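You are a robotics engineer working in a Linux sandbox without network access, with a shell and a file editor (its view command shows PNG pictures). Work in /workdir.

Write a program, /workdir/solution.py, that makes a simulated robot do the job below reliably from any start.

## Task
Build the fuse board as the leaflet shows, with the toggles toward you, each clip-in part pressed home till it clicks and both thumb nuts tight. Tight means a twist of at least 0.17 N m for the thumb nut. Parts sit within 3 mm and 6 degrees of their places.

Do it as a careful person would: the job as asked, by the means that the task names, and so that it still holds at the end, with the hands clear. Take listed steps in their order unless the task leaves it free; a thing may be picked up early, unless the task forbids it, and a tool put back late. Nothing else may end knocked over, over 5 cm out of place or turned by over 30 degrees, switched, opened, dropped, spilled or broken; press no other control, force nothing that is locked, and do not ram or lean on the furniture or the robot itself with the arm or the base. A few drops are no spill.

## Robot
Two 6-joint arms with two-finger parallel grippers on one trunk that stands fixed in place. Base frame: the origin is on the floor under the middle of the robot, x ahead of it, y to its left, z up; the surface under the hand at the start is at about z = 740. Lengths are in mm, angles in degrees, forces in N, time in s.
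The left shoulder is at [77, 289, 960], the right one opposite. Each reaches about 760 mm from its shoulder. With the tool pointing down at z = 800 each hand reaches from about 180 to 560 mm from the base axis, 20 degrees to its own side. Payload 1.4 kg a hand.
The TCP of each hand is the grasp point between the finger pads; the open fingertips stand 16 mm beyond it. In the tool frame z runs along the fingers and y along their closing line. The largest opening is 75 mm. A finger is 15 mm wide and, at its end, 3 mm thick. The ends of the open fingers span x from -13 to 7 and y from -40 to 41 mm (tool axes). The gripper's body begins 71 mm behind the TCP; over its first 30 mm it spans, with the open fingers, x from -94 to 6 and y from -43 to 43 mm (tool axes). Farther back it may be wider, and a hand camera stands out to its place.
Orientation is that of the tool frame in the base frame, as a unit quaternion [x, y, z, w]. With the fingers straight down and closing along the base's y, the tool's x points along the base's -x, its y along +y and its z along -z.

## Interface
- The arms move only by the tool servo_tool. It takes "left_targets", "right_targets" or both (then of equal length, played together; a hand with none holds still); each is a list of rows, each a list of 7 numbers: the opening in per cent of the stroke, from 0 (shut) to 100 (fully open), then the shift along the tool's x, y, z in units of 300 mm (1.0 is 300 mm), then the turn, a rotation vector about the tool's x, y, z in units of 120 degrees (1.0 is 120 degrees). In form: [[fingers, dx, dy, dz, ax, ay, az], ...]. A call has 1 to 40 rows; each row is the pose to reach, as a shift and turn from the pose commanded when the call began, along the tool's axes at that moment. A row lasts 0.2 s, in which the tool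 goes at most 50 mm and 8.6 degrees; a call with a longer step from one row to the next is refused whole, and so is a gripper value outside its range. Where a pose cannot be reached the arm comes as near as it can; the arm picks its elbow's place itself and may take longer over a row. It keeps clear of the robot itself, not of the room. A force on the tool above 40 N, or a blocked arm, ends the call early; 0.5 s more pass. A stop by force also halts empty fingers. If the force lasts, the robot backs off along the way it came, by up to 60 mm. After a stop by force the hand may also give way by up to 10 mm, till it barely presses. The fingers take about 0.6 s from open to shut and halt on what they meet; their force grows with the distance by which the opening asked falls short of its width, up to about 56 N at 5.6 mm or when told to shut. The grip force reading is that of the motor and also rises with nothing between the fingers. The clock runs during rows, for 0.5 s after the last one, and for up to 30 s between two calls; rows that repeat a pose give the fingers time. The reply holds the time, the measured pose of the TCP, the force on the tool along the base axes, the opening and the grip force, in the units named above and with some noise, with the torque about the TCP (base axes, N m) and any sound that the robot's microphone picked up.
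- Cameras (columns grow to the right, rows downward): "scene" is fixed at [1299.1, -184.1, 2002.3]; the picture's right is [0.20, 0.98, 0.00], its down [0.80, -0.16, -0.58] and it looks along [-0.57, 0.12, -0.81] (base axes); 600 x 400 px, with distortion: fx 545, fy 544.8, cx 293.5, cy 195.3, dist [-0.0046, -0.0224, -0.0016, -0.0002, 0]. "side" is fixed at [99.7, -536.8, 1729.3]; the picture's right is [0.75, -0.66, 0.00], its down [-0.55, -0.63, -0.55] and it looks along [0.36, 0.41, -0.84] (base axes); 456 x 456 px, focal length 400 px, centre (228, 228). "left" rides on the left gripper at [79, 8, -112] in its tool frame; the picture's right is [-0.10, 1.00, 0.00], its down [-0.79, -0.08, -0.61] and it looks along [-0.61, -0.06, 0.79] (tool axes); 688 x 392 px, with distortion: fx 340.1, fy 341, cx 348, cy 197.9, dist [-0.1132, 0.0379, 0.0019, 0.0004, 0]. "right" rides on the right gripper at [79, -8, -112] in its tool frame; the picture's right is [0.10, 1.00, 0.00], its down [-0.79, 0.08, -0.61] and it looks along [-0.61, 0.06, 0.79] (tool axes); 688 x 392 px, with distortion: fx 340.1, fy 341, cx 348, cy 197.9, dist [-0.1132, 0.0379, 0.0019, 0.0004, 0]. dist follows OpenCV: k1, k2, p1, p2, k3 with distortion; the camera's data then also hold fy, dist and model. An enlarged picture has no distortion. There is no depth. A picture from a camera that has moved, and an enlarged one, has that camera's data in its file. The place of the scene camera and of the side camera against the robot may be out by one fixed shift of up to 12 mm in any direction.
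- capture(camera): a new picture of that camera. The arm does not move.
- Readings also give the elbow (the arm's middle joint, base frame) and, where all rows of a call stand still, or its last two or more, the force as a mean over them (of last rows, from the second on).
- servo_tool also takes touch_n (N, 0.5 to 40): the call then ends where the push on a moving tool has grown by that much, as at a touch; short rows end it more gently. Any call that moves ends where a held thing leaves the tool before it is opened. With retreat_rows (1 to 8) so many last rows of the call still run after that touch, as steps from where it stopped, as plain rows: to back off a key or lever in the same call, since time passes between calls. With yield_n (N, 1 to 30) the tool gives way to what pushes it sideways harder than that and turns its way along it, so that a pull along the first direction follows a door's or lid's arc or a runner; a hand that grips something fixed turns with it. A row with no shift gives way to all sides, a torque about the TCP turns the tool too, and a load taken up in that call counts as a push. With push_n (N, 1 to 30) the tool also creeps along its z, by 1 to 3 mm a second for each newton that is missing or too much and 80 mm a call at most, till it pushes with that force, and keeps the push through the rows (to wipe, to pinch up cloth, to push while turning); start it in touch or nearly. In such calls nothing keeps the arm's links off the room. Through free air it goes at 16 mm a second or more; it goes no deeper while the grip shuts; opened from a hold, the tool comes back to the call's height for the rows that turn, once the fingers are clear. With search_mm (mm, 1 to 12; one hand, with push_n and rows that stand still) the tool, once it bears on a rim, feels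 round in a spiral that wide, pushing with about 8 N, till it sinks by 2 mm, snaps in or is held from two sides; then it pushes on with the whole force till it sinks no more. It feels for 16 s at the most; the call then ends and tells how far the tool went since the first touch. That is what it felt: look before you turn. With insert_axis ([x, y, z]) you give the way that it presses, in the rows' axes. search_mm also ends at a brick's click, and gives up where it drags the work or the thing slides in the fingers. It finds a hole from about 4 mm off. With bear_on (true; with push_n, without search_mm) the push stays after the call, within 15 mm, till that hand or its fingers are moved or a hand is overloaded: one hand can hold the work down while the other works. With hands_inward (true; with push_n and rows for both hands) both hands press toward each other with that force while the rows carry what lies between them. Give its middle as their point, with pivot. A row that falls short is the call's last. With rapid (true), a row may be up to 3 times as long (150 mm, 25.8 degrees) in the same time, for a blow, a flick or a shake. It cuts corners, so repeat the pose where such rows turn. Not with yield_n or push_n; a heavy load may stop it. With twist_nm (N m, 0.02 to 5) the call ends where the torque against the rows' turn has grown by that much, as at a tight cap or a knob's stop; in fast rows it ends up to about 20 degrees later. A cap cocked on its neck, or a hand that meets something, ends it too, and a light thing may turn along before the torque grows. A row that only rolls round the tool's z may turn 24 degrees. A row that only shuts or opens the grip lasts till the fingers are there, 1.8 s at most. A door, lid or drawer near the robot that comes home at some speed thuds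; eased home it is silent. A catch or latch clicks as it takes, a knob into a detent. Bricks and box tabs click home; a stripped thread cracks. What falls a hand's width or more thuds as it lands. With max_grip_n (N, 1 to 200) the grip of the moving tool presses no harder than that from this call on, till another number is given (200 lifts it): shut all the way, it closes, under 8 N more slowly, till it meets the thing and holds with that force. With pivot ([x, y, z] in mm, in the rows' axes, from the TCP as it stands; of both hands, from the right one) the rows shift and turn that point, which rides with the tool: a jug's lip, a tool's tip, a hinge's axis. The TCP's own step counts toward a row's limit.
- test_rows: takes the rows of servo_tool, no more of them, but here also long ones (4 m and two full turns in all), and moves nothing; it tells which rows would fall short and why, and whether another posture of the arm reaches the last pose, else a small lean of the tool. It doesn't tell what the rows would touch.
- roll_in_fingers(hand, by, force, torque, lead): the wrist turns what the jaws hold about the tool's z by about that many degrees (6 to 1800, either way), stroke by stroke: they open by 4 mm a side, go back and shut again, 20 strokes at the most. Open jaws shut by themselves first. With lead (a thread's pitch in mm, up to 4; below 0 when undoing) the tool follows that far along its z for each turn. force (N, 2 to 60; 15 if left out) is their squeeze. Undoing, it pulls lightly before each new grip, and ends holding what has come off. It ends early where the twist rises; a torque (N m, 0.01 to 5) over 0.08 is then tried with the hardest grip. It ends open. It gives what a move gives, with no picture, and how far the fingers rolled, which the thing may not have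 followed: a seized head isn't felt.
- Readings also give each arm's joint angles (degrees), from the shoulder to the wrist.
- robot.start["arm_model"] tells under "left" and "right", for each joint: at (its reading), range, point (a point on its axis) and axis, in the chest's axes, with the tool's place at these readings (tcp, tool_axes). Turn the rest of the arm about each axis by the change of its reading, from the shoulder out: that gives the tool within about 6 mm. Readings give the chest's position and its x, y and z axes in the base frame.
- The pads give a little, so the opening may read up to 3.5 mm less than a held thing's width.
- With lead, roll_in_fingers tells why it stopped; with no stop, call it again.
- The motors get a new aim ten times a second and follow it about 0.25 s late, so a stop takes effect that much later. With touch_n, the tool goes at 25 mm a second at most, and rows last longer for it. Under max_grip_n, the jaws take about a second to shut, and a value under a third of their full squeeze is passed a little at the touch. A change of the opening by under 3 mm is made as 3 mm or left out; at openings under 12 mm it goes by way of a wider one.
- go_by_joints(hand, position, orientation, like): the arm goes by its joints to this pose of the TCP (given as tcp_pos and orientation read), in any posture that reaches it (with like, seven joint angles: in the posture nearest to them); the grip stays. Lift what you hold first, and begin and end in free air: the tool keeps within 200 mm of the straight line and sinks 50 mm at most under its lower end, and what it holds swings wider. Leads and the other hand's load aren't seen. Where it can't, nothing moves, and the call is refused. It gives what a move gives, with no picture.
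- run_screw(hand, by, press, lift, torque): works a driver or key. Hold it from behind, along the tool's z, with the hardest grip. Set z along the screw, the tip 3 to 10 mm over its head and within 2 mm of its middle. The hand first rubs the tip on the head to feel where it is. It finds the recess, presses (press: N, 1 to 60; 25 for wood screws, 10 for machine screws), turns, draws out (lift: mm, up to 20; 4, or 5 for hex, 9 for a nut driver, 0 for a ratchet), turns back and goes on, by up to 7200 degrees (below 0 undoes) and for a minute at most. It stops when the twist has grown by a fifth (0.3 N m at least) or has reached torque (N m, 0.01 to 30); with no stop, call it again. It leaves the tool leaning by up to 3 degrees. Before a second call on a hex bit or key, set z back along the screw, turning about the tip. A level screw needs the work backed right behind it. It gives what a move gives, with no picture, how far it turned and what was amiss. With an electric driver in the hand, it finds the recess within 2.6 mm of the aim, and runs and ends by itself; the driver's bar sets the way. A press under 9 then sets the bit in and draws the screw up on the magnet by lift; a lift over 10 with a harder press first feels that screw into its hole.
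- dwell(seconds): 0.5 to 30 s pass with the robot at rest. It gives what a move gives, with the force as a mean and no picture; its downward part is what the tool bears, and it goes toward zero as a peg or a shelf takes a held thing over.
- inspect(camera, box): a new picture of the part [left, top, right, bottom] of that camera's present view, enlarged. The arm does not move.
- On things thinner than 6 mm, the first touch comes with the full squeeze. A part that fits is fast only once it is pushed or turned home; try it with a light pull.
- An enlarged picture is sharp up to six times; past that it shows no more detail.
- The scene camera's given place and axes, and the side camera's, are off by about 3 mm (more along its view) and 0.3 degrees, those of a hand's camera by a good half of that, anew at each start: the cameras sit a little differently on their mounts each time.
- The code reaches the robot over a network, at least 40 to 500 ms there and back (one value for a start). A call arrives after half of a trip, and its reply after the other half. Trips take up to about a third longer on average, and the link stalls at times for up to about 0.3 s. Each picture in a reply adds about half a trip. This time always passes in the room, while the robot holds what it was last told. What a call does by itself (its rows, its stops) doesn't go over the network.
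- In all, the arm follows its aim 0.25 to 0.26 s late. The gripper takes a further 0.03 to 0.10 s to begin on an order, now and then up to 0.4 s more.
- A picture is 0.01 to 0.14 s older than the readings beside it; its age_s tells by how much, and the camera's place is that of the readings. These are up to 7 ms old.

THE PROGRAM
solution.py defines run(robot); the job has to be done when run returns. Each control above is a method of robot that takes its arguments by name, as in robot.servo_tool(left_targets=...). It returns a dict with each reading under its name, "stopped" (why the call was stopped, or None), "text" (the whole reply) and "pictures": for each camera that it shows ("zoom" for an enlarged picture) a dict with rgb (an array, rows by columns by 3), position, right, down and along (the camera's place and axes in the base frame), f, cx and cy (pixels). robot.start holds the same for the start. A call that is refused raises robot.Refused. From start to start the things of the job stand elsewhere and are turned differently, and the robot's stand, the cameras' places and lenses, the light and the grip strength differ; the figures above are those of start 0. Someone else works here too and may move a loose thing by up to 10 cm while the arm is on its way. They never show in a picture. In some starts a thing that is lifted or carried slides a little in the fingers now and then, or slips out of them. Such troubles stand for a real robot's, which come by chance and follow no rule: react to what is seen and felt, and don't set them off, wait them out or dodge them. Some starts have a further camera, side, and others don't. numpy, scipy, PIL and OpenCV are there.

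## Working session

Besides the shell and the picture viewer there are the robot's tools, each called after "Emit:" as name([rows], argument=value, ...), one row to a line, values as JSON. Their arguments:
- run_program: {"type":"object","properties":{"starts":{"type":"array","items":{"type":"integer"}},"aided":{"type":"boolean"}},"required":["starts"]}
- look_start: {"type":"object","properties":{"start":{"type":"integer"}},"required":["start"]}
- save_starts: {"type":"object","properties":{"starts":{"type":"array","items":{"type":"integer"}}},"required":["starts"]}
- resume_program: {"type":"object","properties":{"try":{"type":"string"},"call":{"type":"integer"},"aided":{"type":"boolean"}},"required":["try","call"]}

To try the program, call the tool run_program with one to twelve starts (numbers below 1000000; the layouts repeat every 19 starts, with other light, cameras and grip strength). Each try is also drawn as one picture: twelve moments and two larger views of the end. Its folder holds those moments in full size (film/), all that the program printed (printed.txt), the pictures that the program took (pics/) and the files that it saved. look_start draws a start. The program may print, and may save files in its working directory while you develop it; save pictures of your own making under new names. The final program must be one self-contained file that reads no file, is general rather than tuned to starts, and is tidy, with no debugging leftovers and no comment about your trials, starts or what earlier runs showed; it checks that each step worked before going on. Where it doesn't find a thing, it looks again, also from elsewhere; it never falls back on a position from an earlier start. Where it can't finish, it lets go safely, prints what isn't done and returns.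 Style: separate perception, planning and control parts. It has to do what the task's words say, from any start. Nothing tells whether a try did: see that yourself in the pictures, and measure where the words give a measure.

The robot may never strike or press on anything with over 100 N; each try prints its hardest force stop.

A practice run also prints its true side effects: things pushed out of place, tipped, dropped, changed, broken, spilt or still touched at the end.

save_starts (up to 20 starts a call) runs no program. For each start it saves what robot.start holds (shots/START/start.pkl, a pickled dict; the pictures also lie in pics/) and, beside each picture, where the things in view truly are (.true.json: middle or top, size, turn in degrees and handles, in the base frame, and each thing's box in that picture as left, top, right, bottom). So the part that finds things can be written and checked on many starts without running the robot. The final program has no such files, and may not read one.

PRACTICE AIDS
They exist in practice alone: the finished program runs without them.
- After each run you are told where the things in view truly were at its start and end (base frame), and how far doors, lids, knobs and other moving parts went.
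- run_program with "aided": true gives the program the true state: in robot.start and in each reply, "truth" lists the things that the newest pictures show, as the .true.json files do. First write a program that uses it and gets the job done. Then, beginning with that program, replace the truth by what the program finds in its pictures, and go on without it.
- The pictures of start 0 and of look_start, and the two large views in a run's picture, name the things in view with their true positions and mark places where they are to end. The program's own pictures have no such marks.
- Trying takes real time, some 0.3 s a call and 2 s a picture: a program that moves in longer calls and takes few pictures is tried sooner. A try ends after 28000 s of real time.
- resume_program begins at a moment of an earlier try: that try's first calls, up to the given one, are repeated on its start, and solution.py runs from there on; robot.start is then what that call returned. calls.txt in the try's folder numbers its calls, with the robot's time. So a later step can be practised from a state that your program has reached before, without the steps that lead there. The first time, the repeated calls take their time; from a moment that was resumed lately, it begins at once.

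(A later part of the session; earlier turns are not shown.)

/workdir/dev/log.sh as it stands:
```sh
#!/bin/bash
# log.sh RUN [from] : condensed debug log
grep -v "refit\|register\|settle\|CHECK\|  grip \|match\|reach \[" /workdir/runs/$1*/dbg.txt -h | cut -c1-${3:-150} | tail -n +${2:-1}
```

```bash
cd /workdir && dev/log.sh 039 | tail -80; wc -l src/*
```

```text
    at [  9.1 -18.2  12.9  -3.2  -1.7  -1.5] [4.1, -2.1, -0.5] 
      follow l 25 miss [0.42, -1.07, -0.07, 0.59, -1.64, 0.21] [-4.7 -5.9  9.8]
    at [ 8.9 -5.4  9.7 -0.3 -1.5 -1.2] [-2.3, -0.1, 10.0] 
    anchor [-2.3, -0.1, 10.0] clicks 0
      follow l 50 miss [0.07, 0.3, 1.24, -0.74, -0.06, 0.07] [-4.2  1.4 -7.9]
TROUBLE the hood did not go down [('advance', 2120), ('lay_on', 2088)]
MOVE hood left seat 0.9 at [474.  -7.] grip [10.4 62.8 68.2] [-0.8 -0.  -0.6] [ 0.6 -0.  -0.8] 14.6 goal [483.8   0.1 757. ] 0s
      follow l 200 miss [0.14, -0.11, 1.24, -0.68, -0.26, -0.3] [-4.4  0.3 -4.6]
    measured [-5.1 -3.4 74.4 -2.7  1.3 -0.5]
      follow l 90 miss [0.12, 0.46, -0.02, 0.17, 0.27, 0.38] [-1.1  0.  -3.9]
      follow l 25 miss [0.06, -0.06, 0.08, -0.38, -0.02, 0.48] [ 0.1 -0.8  0.5]
    measured [-2.   0.  78.6 -3.4 -1.1  0.3]
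      follow l 40 miss [0.06, 0.17, -0.43, 0.61, 0.22, -0.5] [ 0.5 -0.  -0.3]
    at [-1.8  0.4 38.4 -3.3 -0.7 -0.2] [0.3, 0.9, -0.2] [ 25.  32. 103.  18.  39. -49.]
    measured [-2.9  0.7 38.3 -3.3 -0.7 -0.2]
      follow l 25 miss [0.15, 0.06, 0.25, -0.02, 0.08, 0.33] [-2.2 -0.1 -1.8]
    at [-1.9 -3.1 16.2 -4.  -0.8  0.1] [-0.5, 0.3, 0.7] 
      follow l 25 miss [1.23, 0.13, 0.45, 0.05, -1.63, 0.48] [-12.3  -8.9  -0.6]
    at [ 12.6 -17.6  16.6  -5.1  -1.9  -1.8] [5.1, 0.1, -1.9] 
      follow l 25 miss [0.29, 0.19, 0.21, 1.2, -3.27, 0.28] [-12.9  -4.7   1. ]
    at [  8.7 -16.9  13.8  -2.9  -1.8  -1.8] [4.2, -2.1, -1.9] 
      follow l 25 miss [0.26, -1.0, -0.2, 0.79, -1.97, -0.34] [-4.  -5.3 10.3]
    at [ 9.  -4.5 10.5 -0.1 -1.7 -1.5] [-2.3, 0.5, 10.8] 
    anchor [-2.3, 0.5, 10.8] clicks 0
      follow l 50 miss [0.06, 0.24, 0.17, 0.08, 0.02, 0.07] [-1.6  0.3 -2.9]
TROUBLE the hood did not go down [('advance', 2120), ('lay_on', 2088)]
MOVE hood left seat 1.0 at [478.  -8.] grip [10.9 62.8 68.1] [-0.8  0.  -0.6] [ 0.6  0.  -0.8] 14.6 goal [483.8   0.1 757. ] 0s
      follow l 200 miss [-0.01, -0.02, -0.11, 0.22, 0.02, 0.1] [-0.1  0.2  0.4]
    measured [-5.9 -0.1 78.6 -3.6  1.2  0.2]
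      follow l 90 miss [0.02, 0.19, 0.38, -0.43, 0.15, 0.25] [-0.5  0.4 -3.1]
      follow l 25 miss [0.0, -0.1, 0.18, -0.23, -0.12, -0.05] [-0.3 -0.2  0.3]
    measured [-2.4 -0.4 78.1 -3.4 -1.2  0.2]
      follow l 40 miss [0.1, -0.0, -0.23, 0.52, 0.06, -0.3] [-0.5 -0.4  0.4]
    at [-1.3 -0.9 38.9 -3.5 -0.8 -0.2] [0.6, 0.5, 0.0] [ 24.  32. 104.  14.  37. -48.]
    measured [-2.3 -0.6 38.5 -3.6 -0.9 -0.1]
      follow l 25 miss [0.09, 0.02, 0.36, -0.25, 0.14, 0.4] [-1.7  0.3 -1.8]
    at [-2.4 -2.5 16.3 -3.9 -0.8  0.2] [0.6, -0.1, 1.0] 
      follow l 25 miss [1.14, 0.13, 0.54, 0.25, -1.51, 0.72] [-12.9  -7.5  -1.4]
    at [ 10.7 -18.7  15.4  -5.5  -1.7  -1.5] [5.4, -0.6, -2.2] 
      follow l 25 miss [0.24, 0.32, -0.08, 1.51, -3.34, 0.48] [-12.5  -4.6   1.3]
    at [  8.5 -16.8  13.8  -3.2  -1.8  -1.8] [3.2, -0.1, -1.2] 
      follow l 25 miss [0.21, -0.92, -0.2, 0.44, -1.99, -0.23] [-3.  -5.3 10.3]
    at [ 9.  -3.3 10.8  0.1 -1.8 -1.4] [-1.6, -1.0, 8.7] 
    anchor [-1.6, -1.0, 8.7] clicks 0
      follow l 50 miss [0.07, 0.49, -0.01, -0.05, -0.04, 0.07] [-0.7 -0.4 -3.4]
TROUBLE the hood did not go down [('advance', 2120), ('lay_on', 2088)]
MOVE hood left seat 1.1 at [479.  -9.] grip [11.1 63.  67.9] [-0.8  0.  -0.5] [ 0.5  0.  -0.8] 14.6 goal [483.8   0.1 757. ] 0s
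      follow l 200 miss [-0.02, 0.15, -0.04, -0.13, -0.15, 0.37] [-0.  -0.3 -0.4]
    measured [-5.1 -0.1 77.9 -3.8  1.3  0.2]
      follow l 90 miss [0.08, 0.18, 0.01, -0.03, 0.31, 0.31] [-0.1  0.  -1.9]
      follow l 25 miss [-0.08, -0.22, 0.25, -0.35, 0.12, 0.41] [0.4 0.7 0.6]
MOVE hood left seat 1.2 at [486.   5.] grip [11.2 63.3 67.1] [-0.9  0.  -0.5] [ 0.5  0.  -0.9] 14.6 goal [483.8   0.1 757. ] 0s
      follow l 200 miss [0.09, 0.04, 0.1, 0.28, 0.12, -0.23] [-1.4  0.2 -1.4]
MOVE hood left seat 1.2 at [484.   4.] grip [11.2 63.3 67.1] [-0.9  0.  -0.5] [ 0.5  0.  -0.9] 14.6 goal [483.8   0.1 757. ] 0s
      follow l 200 miss [0.06, 0.05, 0.04, 0.13, 0.12, 0.41] [-1.   0.  -0.9]
MOVE hood left seat 1.2 at [484.   4.] grip [11.2 63.3 67.1] [-0.9  0.  -0.5] [ 0.5  0.  -0.9] 14.6 goal [483.8   0.1 757. ] 0s
      follow l 200 miss [0.06, 0.07, -0.05, 0.09, 0.13, 0.38] [-0.4 -0.1 -0.6]
MOVE hood left seat 1.2 at [485.   3.] grip [11.2 63.3 67.1] [-0.9  0.  -0.5] [ 0.5  0.  -0.9] 14.6 goal [483.8   0.1 757. ] 0s
      follow l 200 miss [0.08, 0.1, -0.11, 0.05, 0.15, 0.26] [-0.1 -0.4 -0.5]
MOVE hood left seat 1.2 at [486.   3.] grip [11.2 63.3 67.1] [-0.9  0.  -0.5] [ 0.5  0.  -0.9] 14.6 goal [483.8   0.1 757. ] 0s
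      follow l 200 miss [0.12, 0.15, -0.2, 0.08, 0.14, 0.16] [ 0.1 -0.8 -0.4]
MOVE hood left seat 1.2 at [486.   3.] grip [11.2 63.3 67.1] [-0.9  0.  -0.5] [ 0.5  0.  -0.9] 14.6 goal [483.8   0.1 757. ] 0s
      follow l 200 miss [0.09, 0.16, -0.2, 0.07, 0.13, -0.14] [ 0.5 -0.6 -0.4]
MOVE hood left seat 1.2 at [486.   3.] grip [11.2 63.3 67.1] [-0.9  0.  -0.5] [ 0.5  0.  -0.9] 14.6 goal [483.8   0.1 757. ] 0s
      follow l 200 miss [0.1, 0.19, -0.26, 0.09, 0.13, -0.33] [ 0.8 -0.8 -0.4]
MOVE hood left seat 1.2 at [486.   3.] grip [11.2 63.3 67.1] [-0.9  0.  -0.5] [ 0.5  0.  -0.9] 14.6 goal [483.8   0.1 757. ] 0s
      follow l 200 miss [0.14, 0.2, -0.29, 0.07, 0.16, 0.3] [ 0.4 -1.1 -0.3]
Traceback (most recent call last):
  File "solution.py", line 2258, in run
    try: _run(robot)
         ~~~~^^^^^^^
  File "solution.py", line 2251, in run
    if i in STEPS: job.install(kind,seat)
                   ~~~~~~~~~~~^^^^^^^^^^^
  File "solution.py", line 2170, in new
    r=old(*a,**k)
  File "solution.py", line 2147, in install
    raise Trouble(f'the {kind.name} could not be fitted: {trouble}')
<run_path>.Trouble: the hood could not be fitted: the hood does not sit in the fingers as it should

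   204 src/10_geometry.py
   302 src/20_models.py
   231 src/30_vision.py
    92 src/40_calibration.py
   242 src/50_survey.py
   372 src/60_planning.py
   230 src/70_control.py
    49 src/75_eyes.py
   197 src/80_job.py
   171 src/90_hands.py
    57 src/95_run.py
  2147 total
```

```bash
cd /workdir && cat src/10_geometry* src/20_models*
```

```text
import functools
import itertools
from dataclasses import dataclass, field

import cv2
import numpy as np
from scipy.spatial.transform import Rotation


class Trouble(Exception):
    """A step did not go as planned."""


class Lost(Trouble):
    """A part is not where it was thought to be."""

    def __init__(self, part, how):
        super().__init__(f'the {part.kind.name} {how}')
        self.part = part


# ======================================================================================
# Geometry. Lengths are in mm, angles in degrees, poses are 4 x 4 matrices.
# ======================================================================================

X, Y, Z = np.eye(3)


def turn_about(axis, angle):
    """Rotation about the axis with this index; an array of angles gives an array of rotations."""
    angle = np.radians(angle)
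    i, j = (axis + 1) % 3, (axis + 2) % 3
    result = np.zeros(np.shape(angle) + (3, 3))
    result[..., axis, axis] = 1
    result[..., i, i] = result[..., j, j] = np.cos(angle)
    result[..., j, i], result[..., i, j] = np.sin(angle), -np.sin(angle)
    return result


rot_x, rot_y, rot_z = (functools.partial(turn_about, axis) for axis in range(3))


def rotation(vector):
    return cv2.Rodrigues(np.radians(np.asarray(vector, float)))[0]


def rotation_vector(matrix):
    return Rotation.from_matrix(matrix).as_rotvec(degrees=True)


def pose(turn=np.eye(3), place=(0, 0, 0)):
    result = np.zeros(np.broadcast_shapes(np.shape(turn)[:-2], np.shape(place)[:-1]) + (4, 4))
    result[..., :3, :3], result[..., :3, 3], result[..., 3, 3] = turn, place, 1
    return result


def shift(*offset):
    return pose(place=np.ravel(offset))


def inverse(frame):
    back = np.swapaxes(frame[..., :3, :3], -1, -2)
    return pose(back, -(back @ frame[..., :3, 3:])[..., 0])


def apply(frame, points):
    turned = np.asarray(points, float) @ np.swapaxes(frame[..., :3, :3], -1, -2)
    return turned + (frame[:3, 3] if frame.ndim == 2 else frame[..., None, :3, 3])


def twist(step):
    """The small pose given by three shifts and a rotation vector."""
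    return pose(rotation(step[3:]), step[:3])


def untwist(frame):
    return np.concatenate([frame[..., :3, 3], rotation_vector(frame[..., :3, :3])], -1)


def blend(first, second, share):
    return first @ twist(untwist(inverse(first) @ second) * share)


def norm(vectors):
    return np.linalg.norm(vectors, axis=-1)


def unit(vectors):
    return vectors / np.maximum(norm(vectors), 1e-9)[..., None]


def heading(vector):
    return np.degrees(np.arctan2(vector[1], vector[0]))


def angle_between(first, second):
    return np.degrees(np.arccos(np.clip(unit(first) @ unit(second), -1, 1)))


class Solid:
    """A convex body between two parallel outlines with equally many corners."""

    def __init__(self, paint, bottom, top):
        count = len(bottom)
        self.paint = paint
        self.corners = np.vstack([bottom, top]).astype(float)
        self.centre = self.corners.mean(0)
        ring, after = np.arange(count), (np.arange(count) + 1) % count
        a, b, c = (self.corners[np.r_[i]] for i in ((ring, 0, count), (after, 1, count + 1), (ring + count, 2, count + 2)))
        normals = unit(np.cross(b - a, c - a))
        normals *= np.sign(np.sum(normals * (a - self.centre), 1))[:, None]
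        self.planes = np.c_[normals, -np.sum(normals * a, 1)]
        self.ends = np.c_[np.r_[ring, ring + count, after], np.r_[after, after + count, after + count]]
        self.sides = normals[np.c_[np.r_[ring, ring, ring], np.r_[0 * ring + count, 0 * ring + count + 1, after]]]

    def moved(self, frame):
        return Solid(self.paint, *np.split(apply(frame, self.corners), 2))

    def skin(self, spacing):
        """Points spread over the surface."""
        def between(first, second):
            return np.linspace(first, second, int(np.ceil(norm(second - first).max() / spacing)) + 1)

        rings = np.stack(np.split(self.corners, 2), 1)
        bottom, top = np.vstack([between(a, b)[:-1] for a, b in zip(rings, np.roll(rings, -1, 0))]).swapaxes(0, 1)
        sheets = between(bottom, top), between(bottom, bottom.mean(0)), between(top, top.mean(0))
        points = np.vstack([sheet.reshape(-1, 3) for sheet in sheets])
        return points[np.unique(np.round(points / spacing / .7), axis=0, return_index=True)[1]]


def prism(paint, outline, axis, low, high):
    """An outline in the other two axes, drawn out along one axis."""
    return Solid(paint, *(np.insert(np.array(outline, float), axis, end, axis=1) for end in (low, high)))


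def box(paint, x, y, z):
    """A box; each extent is a pair of limits or half of a centred length."""
    (x0, x1), (y0, y1), (z0, z1) = ((-e, e) if np.isscalar(e) else e for e in (x, y, z))
    return prism(paint, [(x0, y0), (x1, y0), (x1, y1), (x0, y1)], 2, z0, z1)


def disc(paint, x, y, radius, z, facets=20, top_radius=None):
    angles = np.arange(facets) * 2 * np.pi / facets
    return Solid(paint, *(np.c_[x + r * np.cos(angles), y + r * np.sin(angles), np.full(facets, height)]
                          for r, height in zip((radius, top_radius or radius), z)))


def collar(paint, x, y, profile, facets=14):
    """The solids made by sweeping a profile of radii and heights round an upright axis."""
    rims = [[(x + r * np.cos(a), y + r * np.sin(a), z) for r, z in profile] for a in np.linspace(0, 2 * np.pi, facets + 1)]
    return [Solid(paint, first, second) for first, second in zip(rims, rims[1:])]


def walls(paint, x, y, half_x, half_y, thickness, z):
    """The four walls of a rectangular frame."""
    return [wall for s in (-1, 1) for wall in (
        box(paint, (x - half_x, x + half_x), (y + s * half_y, y + s * (half_y - thickness)), z),
        box(paint, (x + s * half_x, x + s * (half_x - thickness)), (y - half_y, y + half_y), z))]


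class Shape:
    """A rigid thing made of painted convex solids."""

    def __init__(self, solids):
        self.solids = solids
        self.paints = np.array([s.paint for s in solids])
        self.centres = np.array([s.centre for s in solids])
        self.radii = np.array([norm(s.corners - s.centre).max() for s in solids])
        self.planes = np.tile([0, 0, 0, -1e6], (len(solids), max(len(s.planes) for s in solids), 1))
        for index, solid in enumerate(solids):
            self.planes[index, :len(solid.planes)] = solid.planes
        self.corners = np.vstack([s.corners for s in solids])
        starts = np.cumsum([0] + [len(s.corners) for s in solids])
        self.ends = np.vstack([s.ends + start for s, start in zip(solids, starts)])
        self.sides = np.vstack([s.sides for s in solids])
        self.low, self.high = self.corners.min(0), self.corners.max(0)
        self.middle = (self.low + self.high) / 2
        self.radius = norm(self.corners - self.middle).max()

    def skin(self, spacing):
        return np.vstack([solid.skin(spacing) for solid in self.solids])

    def gaps(self, points, limit):
        """How far points lie outside, up to a limit; below zero inside."""
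        result = np.full(len(points), float(limit))
        near = np.nonzero(np.all((points > self.low - limit) & (points < self.high + limit), 1))[0]
        close = np.c_[points[near], np.ones(len(near))].T
        result[near] = functools.reduce(np.minimum, ((solid.planes @ close).max(0) for solid in self.solids), limit)
        return result

    def trace(self, eye, rays):
        """Distance, paint and surface normal where unit rays from the eye first hit."""
        distance, paint, normal = np.full(len(rays), np.inf), np.zeros(len(rays), int), np.zeros((len(rays), 3))
        offsets = self.centres - eye
        ray, solid = np.nonzero(norm(offsets) ** 2 - (rays @ offsets.T) ** 2 < self.radii ** 2)
        slope = np.einsum('nkc,nc->nk', self.planes[solid, :, :3], rays[ray]) + 1e-12
        reach = -(self.planes @ np.r_[eye, 1])[solid] / slope
        entries = np.where(slope < 0, reach, -np.inf)
        entry, face = entries.max(1), entries.argmax(1)
        hits = np.nonzero((entry < np.where(slope > 0, reach, np.inf).min(1)) & (entry > 0))[0]
        hits = hits[np.argsort(-entry[hits])]
        distance[ray[hits]], paint[ray[hits]] = entry[hits], self.paints[solid[hits]]
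        normal[ray[hits]] = self.planes[solid[hits], face[hits], :3]
        return distance, paint, normal


# ======================================================================================
# Models: the robot's arms and hands
# ======================================================================================

TABLE = 740
SIDES = {'left': 1, 'right': -1}
JOINT_LIMITS = np.array([[-148, 173], [-88, 118], [24, 175], [-88, 88], [2, 178], [-118, 118]], float)
JOINT_AXES = (2, 1, 1, 1, 0, 2)
JOINT_STIFFNESS = np.array([80, 80, 80, 10, 10, 10]) * 1000       # N mm per radian
LINKS = ((20, 0, 0), (0, 0, 264), (-60, 0, 245), (0, 0, 74), (0, 0, 35.3), (44, 0, 131))
LINK_MASSES = ((1, (0, 0, 150), 1.5), (2, (-50, 0, 130), 1.2), (3, (0, 0, 40), .5), (6, (-35, 0, -110), 1))
STROKE = 75
FINGERTIP = 16
FINGER_SECTIONS = ((16, -6.5, 3), (0, -20, 5.5), (-20, -37, 10), (-40, -57, 18), (-54, -94, 24), (-62, -94, 25))
CAMERA_MOUNTS = {side: pose(rot_z(-174.4 * side) @ rot_y(37.71) @ rot_z(-90), (79, 7.85 * side, -111.93)) for side in (1, -1)}

(WOOD, WHITE, DARK, STEEL, BRASS, SLATE, GREY, CLEAR, RED, BLUE, GREEN, ORANGE, PURPLE, YELLOW) = range(14)
# Each paint's red, green and blue, and how much its brightness, saturation and hue vary.
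PALETTE, PAINT_SPREADS = np.split(np.array([
    (1.1, .92, .7, .22, .07, .035), (1.46, 1.4, 1.3, .22, .07, .035), (.26, .26, .26, .27, .08, .05),
    (.81, .83, .8, .25, .07, .045), (.89, .64, .26, .3, .17, .06), (.67, .68, .68, .13, .05, .035),
    (1.06, 1.03, 1, .15, .05, .035), (1.02, .98, .92, .1, .05, .035), (1.09, .33, .3, .3, .32, .1),
    (.36, .6, 1.04, .22, .22, .08), (.44, .9, .53, .22, .26, .09), (1.63, .76, .33, .22, .3, .11),
    (.75, .51, .96, .2, .18, .08), (1.79, 1.37, .35, .22, .42, .07)], np.float32), 2, 1)


def joint_signs(side):
    return np.array([-side, 1, 1, 1, -side, -side])


def arm_frames(side, joints):
    """The frames of the six joints and of the tool, for one posture or an array of them."""
    angles = (np.asarray(joints) - [0, 0, 0, 0, 90, 0]) * joint_signs(side)
    frames = [pose(rot_z(angles[..., 0]), (60, 300 * side, 960))]
    for index in range(1, 6):
        frames.append(frames[-1] @ pose(turn_about(JOINT_AXES[index], angles[..., index]), LINKS[index - 1]))
    return np.stack(frames + [frames[-1] @ shift(LINKS[5])], -3)


def tool_pose(side, joints):
    return arm_frames(side, joints)[..., 6, :, :]


def solve_joints(side, tools):
    """The elbow-up postures for tool poses; not a number where they are too far away."""
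    turn = tools[..., :3, :3]
    wrist = tools[..., :3, 3] - turn @ np.add(LINKS[4], LINKS[5]) - [60, 300 * side, 960]
    azimuth = np.degrees(np.arctan2(wrist[..., 1], wrist[..., 0]))
    local = rot_z(-azimuth) @ turn
    swing = np.degrees(np.arcsin(np.clip(-local[..., 1, 2], -1, 1)))
    pitch = np.arctan2(local[..., 0, 2], local[..., 2, 2]) % (2 * np.pi)
    roll = np.degrees(np.arctan2(local[..., 1, 0], local[..., 1, 1]))
    out = norm(wrist[..., :2]) - LINKS[0][0] - LINKS[3][2] * np.sin(pitch)
    up = wrist[..., 2] - LINKS[3][2] * np.cos(pitch)
    upper, lower = norm(LINKS[1]), norm(LINKS[2])
    cosine = (out ** 2 + up ** 2 - upper ** 2 - lower ** 2) / (2 * upper * lower)
    bend = np.arccos(np.where(np.abs(cosine) <= 1, cosine, np.nan))
    shoulder = np.degrees(np.arctan2(out, up) - np.arctan2(lower * np.sin(bend), upper + lower * np.cos(bend)))
    elbow = np.degrees(bend + np.arctan2(-LINKS[2][0], LINKS[2][2]))
    return np.stack([-side * azimuth, shoulder, elbow, np.degrees(pitch) - shoulder - elbow,
                     90 - side * swing, -side * roll], -1)


def joint_axes(side, frames):
    return np.stack([frames[..., index, :3, axis] for index, axis in enumerate(JOINT_AXES)], -2) * joint_signs(side)[:, None]


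def levers(side, frames, point):
    """The shift of a point that rides with the tool, per radian of each joint."""
    return np.cross(joint_axes(side, frames), point[..., None, :] - frames[..., :6, :3, 3])


def weight_torques(side, joints):
    """Roughly how hard the arm's own weight pulls on each joint, in N m."""
    frames = arm_frames(side, joints)
    return sum(-.00981 * mass * levers(side, frames, (frames[..., link, :3, :] @ (*middle, 1)))[..., 2] * (np.arange(6) <= link)
               for link, middle, mass in LINK_MASSES)


def pointing_down(yaw=0, lean=0, swing=0):
    """A tool orientation whose camera looks toward the yaw, with the fingers leaning that way and sideways."""
    return rot_z(yaw) @ rot_y(180 - np.asarray(lean)) @ rot_x(swing)


def finger_solids(side, opening, grow=0):
    rings = [[(x, side * (opening / 2 + y), z + grow) for x, y in (
        (back - grow, -grow), (6 + grow, -grow), (6 + grow, thickness + grow), (back - grow, thickness + grow))]
        for z, back, thickness in FINGER_SECTIONS]
    return [Solid(DARK, first, second) for first, second in zip(rings, rings[1:])]


PALM = [box(DARK, (-94, 8), 46, (-92, -62)), disc(DARK, -44, 0, 31, (-190, -92), 8),
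        box(DARK, (-20, 76), 20, (-128, -116))]
CAMERA_BODY = box(DARK, (70, 98), 21, (-133, -104))


@functools.cache
def hand_shape(opening):
    return Shape(finger_solids(1, opening) + finger_solids(-1, opening) + PALM + [CAMERA_BODY])


@functools.cache
def hand_in_view(opening):
    """What of its own hand a camera sees, slightly enlarged."""
    return Shape(finger_solids(1, opening, 1) + finger_solids(-1, opening, 1) + [box(DARK, (-94, 14), 62, (-92, -58))])


def hand_skin():
    """Points on the shut hand, the side to which each opens, and the extra room that each needs."""
    finger = np.vstack([s.skin(spacing) for s, spacing in zip(finger_solids(1, 0), (4.5, 8, 14, 22, 28))])
    body = Shape(PALM + [CAMERA_BODY]).skin(28)
    points = np.vstack([finger, finger * [1, -1, 1], body])
    sides = np.repeat([1, -1, 0], [len(finger), len(finger), len(body)])
    return points, sides, np.clip(-points[:, 2] * .08, 0, 7)


HAND_POINTS, HAND_SIDES, HAND_ROOM = hand_skin()


def hand_points(tools, openings):
    local = HAND_POINTS + np.multiply.outer(np.multiply.outer(openings, HAND_SIDES / 2), Y)
    return apply(tools, local)


LINK_SHAPES = [(index, Shape([solid])) for index, solid in (
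    (0, box(DARK, (-50, 70), 50, (-70, 55))), (1, box(DARK, 40, 42, (50, 300))),
    (2, box(DARK, (-95, 30), 40, (-30, 100))), (2, box(DARK, (-95, -25), 38, (100, 275))),
    (3, box(DARK, 38, 45, (-35, 45))), (3, box(DARK, (-100, 38), 34, (42, 106))))]
LINK_POINTS = [(index, shape.skin(40)) for index, shape in LINK_SHAPES[1:]]
TRUNK = Shape([box(DARK, (-200, 172), 455, (700, 890)), box(DARK, (-100, 60), 50, (890, 1700))])


# ======================================================================================
# Models: the board and its parts. The board's x runs to the robot's right and its y away
# from the robot; a part's origin is the middle of its underside as it sits on the board.
# ======================================================================================

STUDS = ((-112, -64), (112, 64))
GROMMET_HOLES = ((-60, 68), (0, 68), (60, 68))
SOCKETS = {BLUE: (-46, -72), GREEN: (50, -72)}
PLATE, RAIL_SEAT, HOOD_TOP, STUD_TOP = 17, 18.55, 67, 76.5


def board_shape():
    solids = [box(WOOD, 152, 108, (0, 12)), box(WHITE, 135, 94.8, (12, PLATE)), box(STEEL, 108.3, 17.5, (22.25, 24.55))]
    solids += walls(WHITE, 0, 0, 131, 91, 2, (PLATE, 22.7))
    solids += [box(WHITE, (s * 101.3, s * 108.8), 16, (PLATE, 30.5)) for s in (-1, 1)]
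    solids += [disc(STEEL, s * 143.1, t * 99.1, 4.5, (12, 12.6), 12) for s in (-1, 1) for t in (-1, 1)]
    for paint, place in SOCKETS.items():
        solids += walls(paint, *place, 43.55, 10.5, 2.8, (PLATE, 20.75))
    for place in STUDS:
        solids += [disc(WHITE, *place, 8.1, (PLATE, 62.3)), disc(WHITE, *place, 8.1, (62.3, 63.7), top_radius=6.8),
                   disc(STEEL, *place, 2.9, (62.3, STUD_TOP), 12)]
    for place in GROMMET_HOLES:
        solids += collar(WHITE, *place, [(10.7, PLATE), (14.9, PLATE), (14.9, 22.75), (11.9, 22.75), (10.7, 20.8)])
        solids += [disc(DARK, *place, 11, (PLATE, PLATE + .1))]
    return Shape(solids)


BOARD = board_shape()
BOARD_HULL = Shape([box(WOOD, 152, 108, (0, 12)), box(WHITE, 135, 95, (12, 21)), box(STEEL, 108, 17.5, (20, 24.5)),
                    box(WHITE, 75, (53, 83), (20, 22.8)), *walls(WHITE, 0, 0, 131, 91, 2, (20, 22.7))]
                   + [box(WHITE, (s * 101.3, s * 108.8), 16, (20, 30.5)) for s in (-1, 1)]
                   + [disc(WHITE, *place, 8.7, (20, STUD_TOP), 8) for place in STUDS])


def rail_feet(paint, half_width, half_length, taper):
    def outline(side, half, inner, z):
        return [(-half, side * inner, z), (half, side * inner, z), (half, side * half_length, z), (-half, side * half_length, z)]

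    levels = ((half_width - taper, 20.2, 0), (half_width - .6 * taper, 17.8, 2.4), (half_width, 17.8, 6))
    return [Solid(paint, outline(side, *low), outline(side, *high)) for side in (-1, 1) for low, high in zip(levels, levels[1:])]


@dataclass(frozen=True)
class Faces:
    """Two parallel faces to grip: their centre, the way across, their distance and their half sizes."""
    centre: tuple
    across: np.ndarray
    width: float
    along: np.ndarray
    half: tuple


@dataclass(eq=False)
class Kind:
    """A sort of part: its telling paint, how it looks, what room it takes, where it can be held,
    how it can lie, its weight in N, the turns that leave it the same, and how hard it may be squeezed."""
    name: str
    key: int
    shape: Shape
    hull: Shape
    faces: list
    rests: list
    weight: float
    twins: tuple = (0,)
    squeeze: float = 200

    def __post_init__(self):
        self.twins = pose(rot_z(self.twins))
        self.skin = self.hull.skin(max(6, self.hull.radius / 8))
        self.key_points = np.vstack([solid.skin(max(2, self.hull.radius / 20)) for solid in self.shape.solids if solid.paint == self.key])
        self.round = len(self.twins) > 2
        self.rests = [self.resting(turn) for turn in self.rests]

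    def resting(self, turn):
        """The pose with this turn whose lowest point is at zero, with its middle over the origin."""
        middle = turn @ self.shape.middle
        return pose(turn, (-middle[0], -middle[1], -(self.shape.corners @ turn[2]).min()))


UPRIGHT = np.eye(3)
ON_FLANK = [rot_y(90), rot_y(-90)]
ALL_ROUND = range(0, 360, 15)


def module(name, paint, poles):
    half = 8.9 * poles
    body = [box(WHITE, half, 42, (6, 43.7)), box(WHITE, half, 22.5, (43.7, 65.5))]
    solids = body + rail_feet(WHITE, half, 42, 1.5) + [
        box(paint, half - 1, (-20.5, -.8), (65.5, 65.7)),
        prism(paint, [(-17, 65.5), (-6.2, 65.5), (-14, 72.8), (-17.9, 71.3)], 0, 3 - half, half - 3)]
    for side, x in itertools.product((-1, 1), (0,) if poles == 1 else (-9, 9)):
        solids += [disc(DARK, x, side * 33, 3.6, (43.7, 43.8), 14), disc(STEEL, x, side * 33, 2.7, (43.7, 43.9), 14),
                   box(DARK, (x - 4, x + 4), (side * 42, side * 42.1), (17.6, 27.9))]
    hull = [box(WHITE, half, (s * 17.8, s * 42), (0, 6)) for s in (-1, 1)] + body
    hull += [box(paint, half - 3, (-18, -6), (65.5, 73))]
    faces = [Faces((0, 0, 54.6), Y, 45, X, (half, 10.9)), Faces((0, 0, 48), X, 2 * half, Y, (22.5, 17.5)),
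             Faces((0, 0, 25), X, 2 * half, Y, (42, 18.5))]
    faces += [Faces((0, s * 32, 21.85), Z, 43.7, X, (half - 1, 9.5)) for s in (-1, 1)]
    return Kind(name, paint, Shape(solids), Shape(hull), faces, [UPRIGHT, *ON_FLANK], poles)


def end_stop():
    body = box(SLATE, 4.9, 24, (6, 36))
    hull = [body] + [box(SLATE, 4.9, (s * 17.8, s * 24), (0, 6)) for s in (-1, 1)]
    faces = [Faces((0, 0, 19), Y, 48, Z, (17, 4.9)), Faces((0, 0, 21), X, 9.8, Y, (24, 15)), Faces((0, 0, 21), Z, 30, Y, (16, 4.9))]
    return Kind('end stop', SLATE, Shape([body] + rail_feet(SLATE, 4.9, 24, .3)), Shape(hull), faces, [UPRIGHT, ON_FLANK[0]], .15, (0, 180))


def terminal_bar(name, paint):
    hull = [box(paint, 40, 7, (0, 16)), box(BRASS, 34.7, 4.45, (16, 23.3))]
    holes = [box(DARK, (k * 9.4 - 1.9, k * 9.4 + 1.9), 4.55, (17.5, 21.4)) for k in range(-3, 4)]
    screws = [disc(STEEL, k * 9.4, 0, 2.5, (23.3, 24), 8) for k in range(-3, 4)]
    faces = [Faces((0, 0, 8), Y, 14, X, (40, 8)), Faces((0, 0, 11.8), Z, 23.6, X, (34.7, 5))]
    return Kind(name, paint, Shape(hull + holes + screws), Shape(hull), faces, [UPRIGHT, rot_x(90)], .5, (0, 180))


def round_faces(radius, low, high):
    return [Faces((0, 0, (low + high) / 2), Y, 2 * radius, X, (3, (high - low) / 2))]


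def grommet():
    solids = [disc(DARK, 0, 0, r, z) for r, z in ((10, (0, 6)), (14, (6, 15.8)), (10.2, (15.8, 19)), (7, (19, 22)), (4, (22, 25)))]
    hull = [disc(DARK, 0, 0, r, z, 12) for r, z in ((10, (0, 6)), (14, (6, 16)), (9, (16, 25)))]
    return Kind('grommet', DARK, Shape(solids), Shape(hull), round_faces(14, 6, 16), [UPRIGHT], .1, ALL_ROUND)


def thumb_nut():
    solids = [disc(BRASS, 0, 0, 12.1, (0, 12)), disc(DARK, 0, 0, 3.25, (-.1, 12.1), 12)]
    return Kind('thumb nut', BRASS, Shape(solids), Shape([disc(BRASS, 0, 0, 12, (0, 12), 12)]), round_faces(12, 0, 12), [UPRIGHT], .3, ALL_ROUND)


def hood():
    top = (47.5, 50)
    handles = [box(GREY, 49.5, (s * 56.7, s * 69.4), (50, 64)) for s in (-1, 1)]
    solids = walls(WHITE, 0, 0, 135, 95, 2.5, (0, 50)) + handles + [disc(DARK, *place, 3.8, (50, 50.1), 14) for place in STUDS]
    solids += [plate for s in (-1, 1) for plate in (box(WHITE, 135, (s * 23, s * 95), top), box(WHITE, (s * 90.5, s * 135), 95, top))]
    faces = [Faces((0, s * 63.05, 57), Y, 12.7, X, (49.5, 7)) for s in (-1, 1)]
    return Kind('hood', GREY, Shape(solids), Shape([box(WHITE, 135, 95, (0, 50))] + handles), faces, [UPRIGHT], 3, (0, 180))


def clear_cover():
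    shape = Shape([box(CLEAR, 92.5, 25.7, (0, 28.5))])
    return Kind('clear cover', CLEAR, shape, shape, [Faces((0, 0, 14), Y, 51.4, X, (92, 14))], [UPRIGHT], .5, (0, 180), 20)


def leaflet():
    """The leaflet on its stand; the origin is the middle of its lower edge."""
    shape = Shape([box(WHITE, 210, (0, 4), (0, 299)).moved(pose(rot_x(-25))), box(WHITE, 210, (0, 180), (0, 3))])
    hull = Shape([prism(WHITE, [(-6, 0), (122, 278), (135, 278), (186, 0)], 0, -216, 216)])
    return Kind('leaflet', WHITE, shape, hull, [], [UPRIGHT], 0)


LEAFLET = leaflet()
BLUE_BAR, GREEN_BAR = terminal_bar('blue terminal bar', BLUE), terminal_bar('green terminal bar', GREEN)
RED_SWITCH, BLUE_SWITCH = module('red main switch', RED, 2), module('blue safety switch', BLUE, 2)
GREEN_BREAKER, ORANGE_BREAKER, BLACK_BREAKER, PURPLE_BREAKER, YELLOW_BREAKER = (
    module(f'{name} breaker', paint, 1) for name, paint in
    (('green', GREEN), ('orange', ORANGE), ('black', DARK), ('purple', PURPLE), ('yellow', YELLOW)))
END_STOP, GROMMET, NUT, HOOD, COVER = end_stop(), grommet(), thumb_nut(), hood(), clear_cover()

# The leaflet's steps in their order: each part and its seat on the board.
RAIL_ROW = ((END_STOP, -95), (RED_SWITCH, -72), (BLUE_SWITCH, -36), (GREEN_BREAKER, -9), (ORANGE_BREAKER, 9),
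            (BLACK_BREAKER, 27), (BLACK_BREAKER, 45), (PURPLE_BREAKER, 63), (YELLOW_BREAKER, 81), (END_STOP, 95))
ASSEMBLY = ([(BLUE_BAR, shift(*SOCKETS[BLUE], PLATE)), (GREEN_BAR, shift(*SOCKETS[GREEN], PLATE))]
            + [(GROMMET, shift(*place, PLATE)) for place in GROMMET_HOLES]
            + [(kind, shift(x, 0, RAIL_SEAT)) for kind, x in RAIL_ROW]
            + [(HOOD, shift(0, 0, PLATE))] + [(NUT, shift(*place, HOOD_TOP)) for place in STUDS]
            + [(COVER, shift(0, 0, HOOD_TOP))])
```

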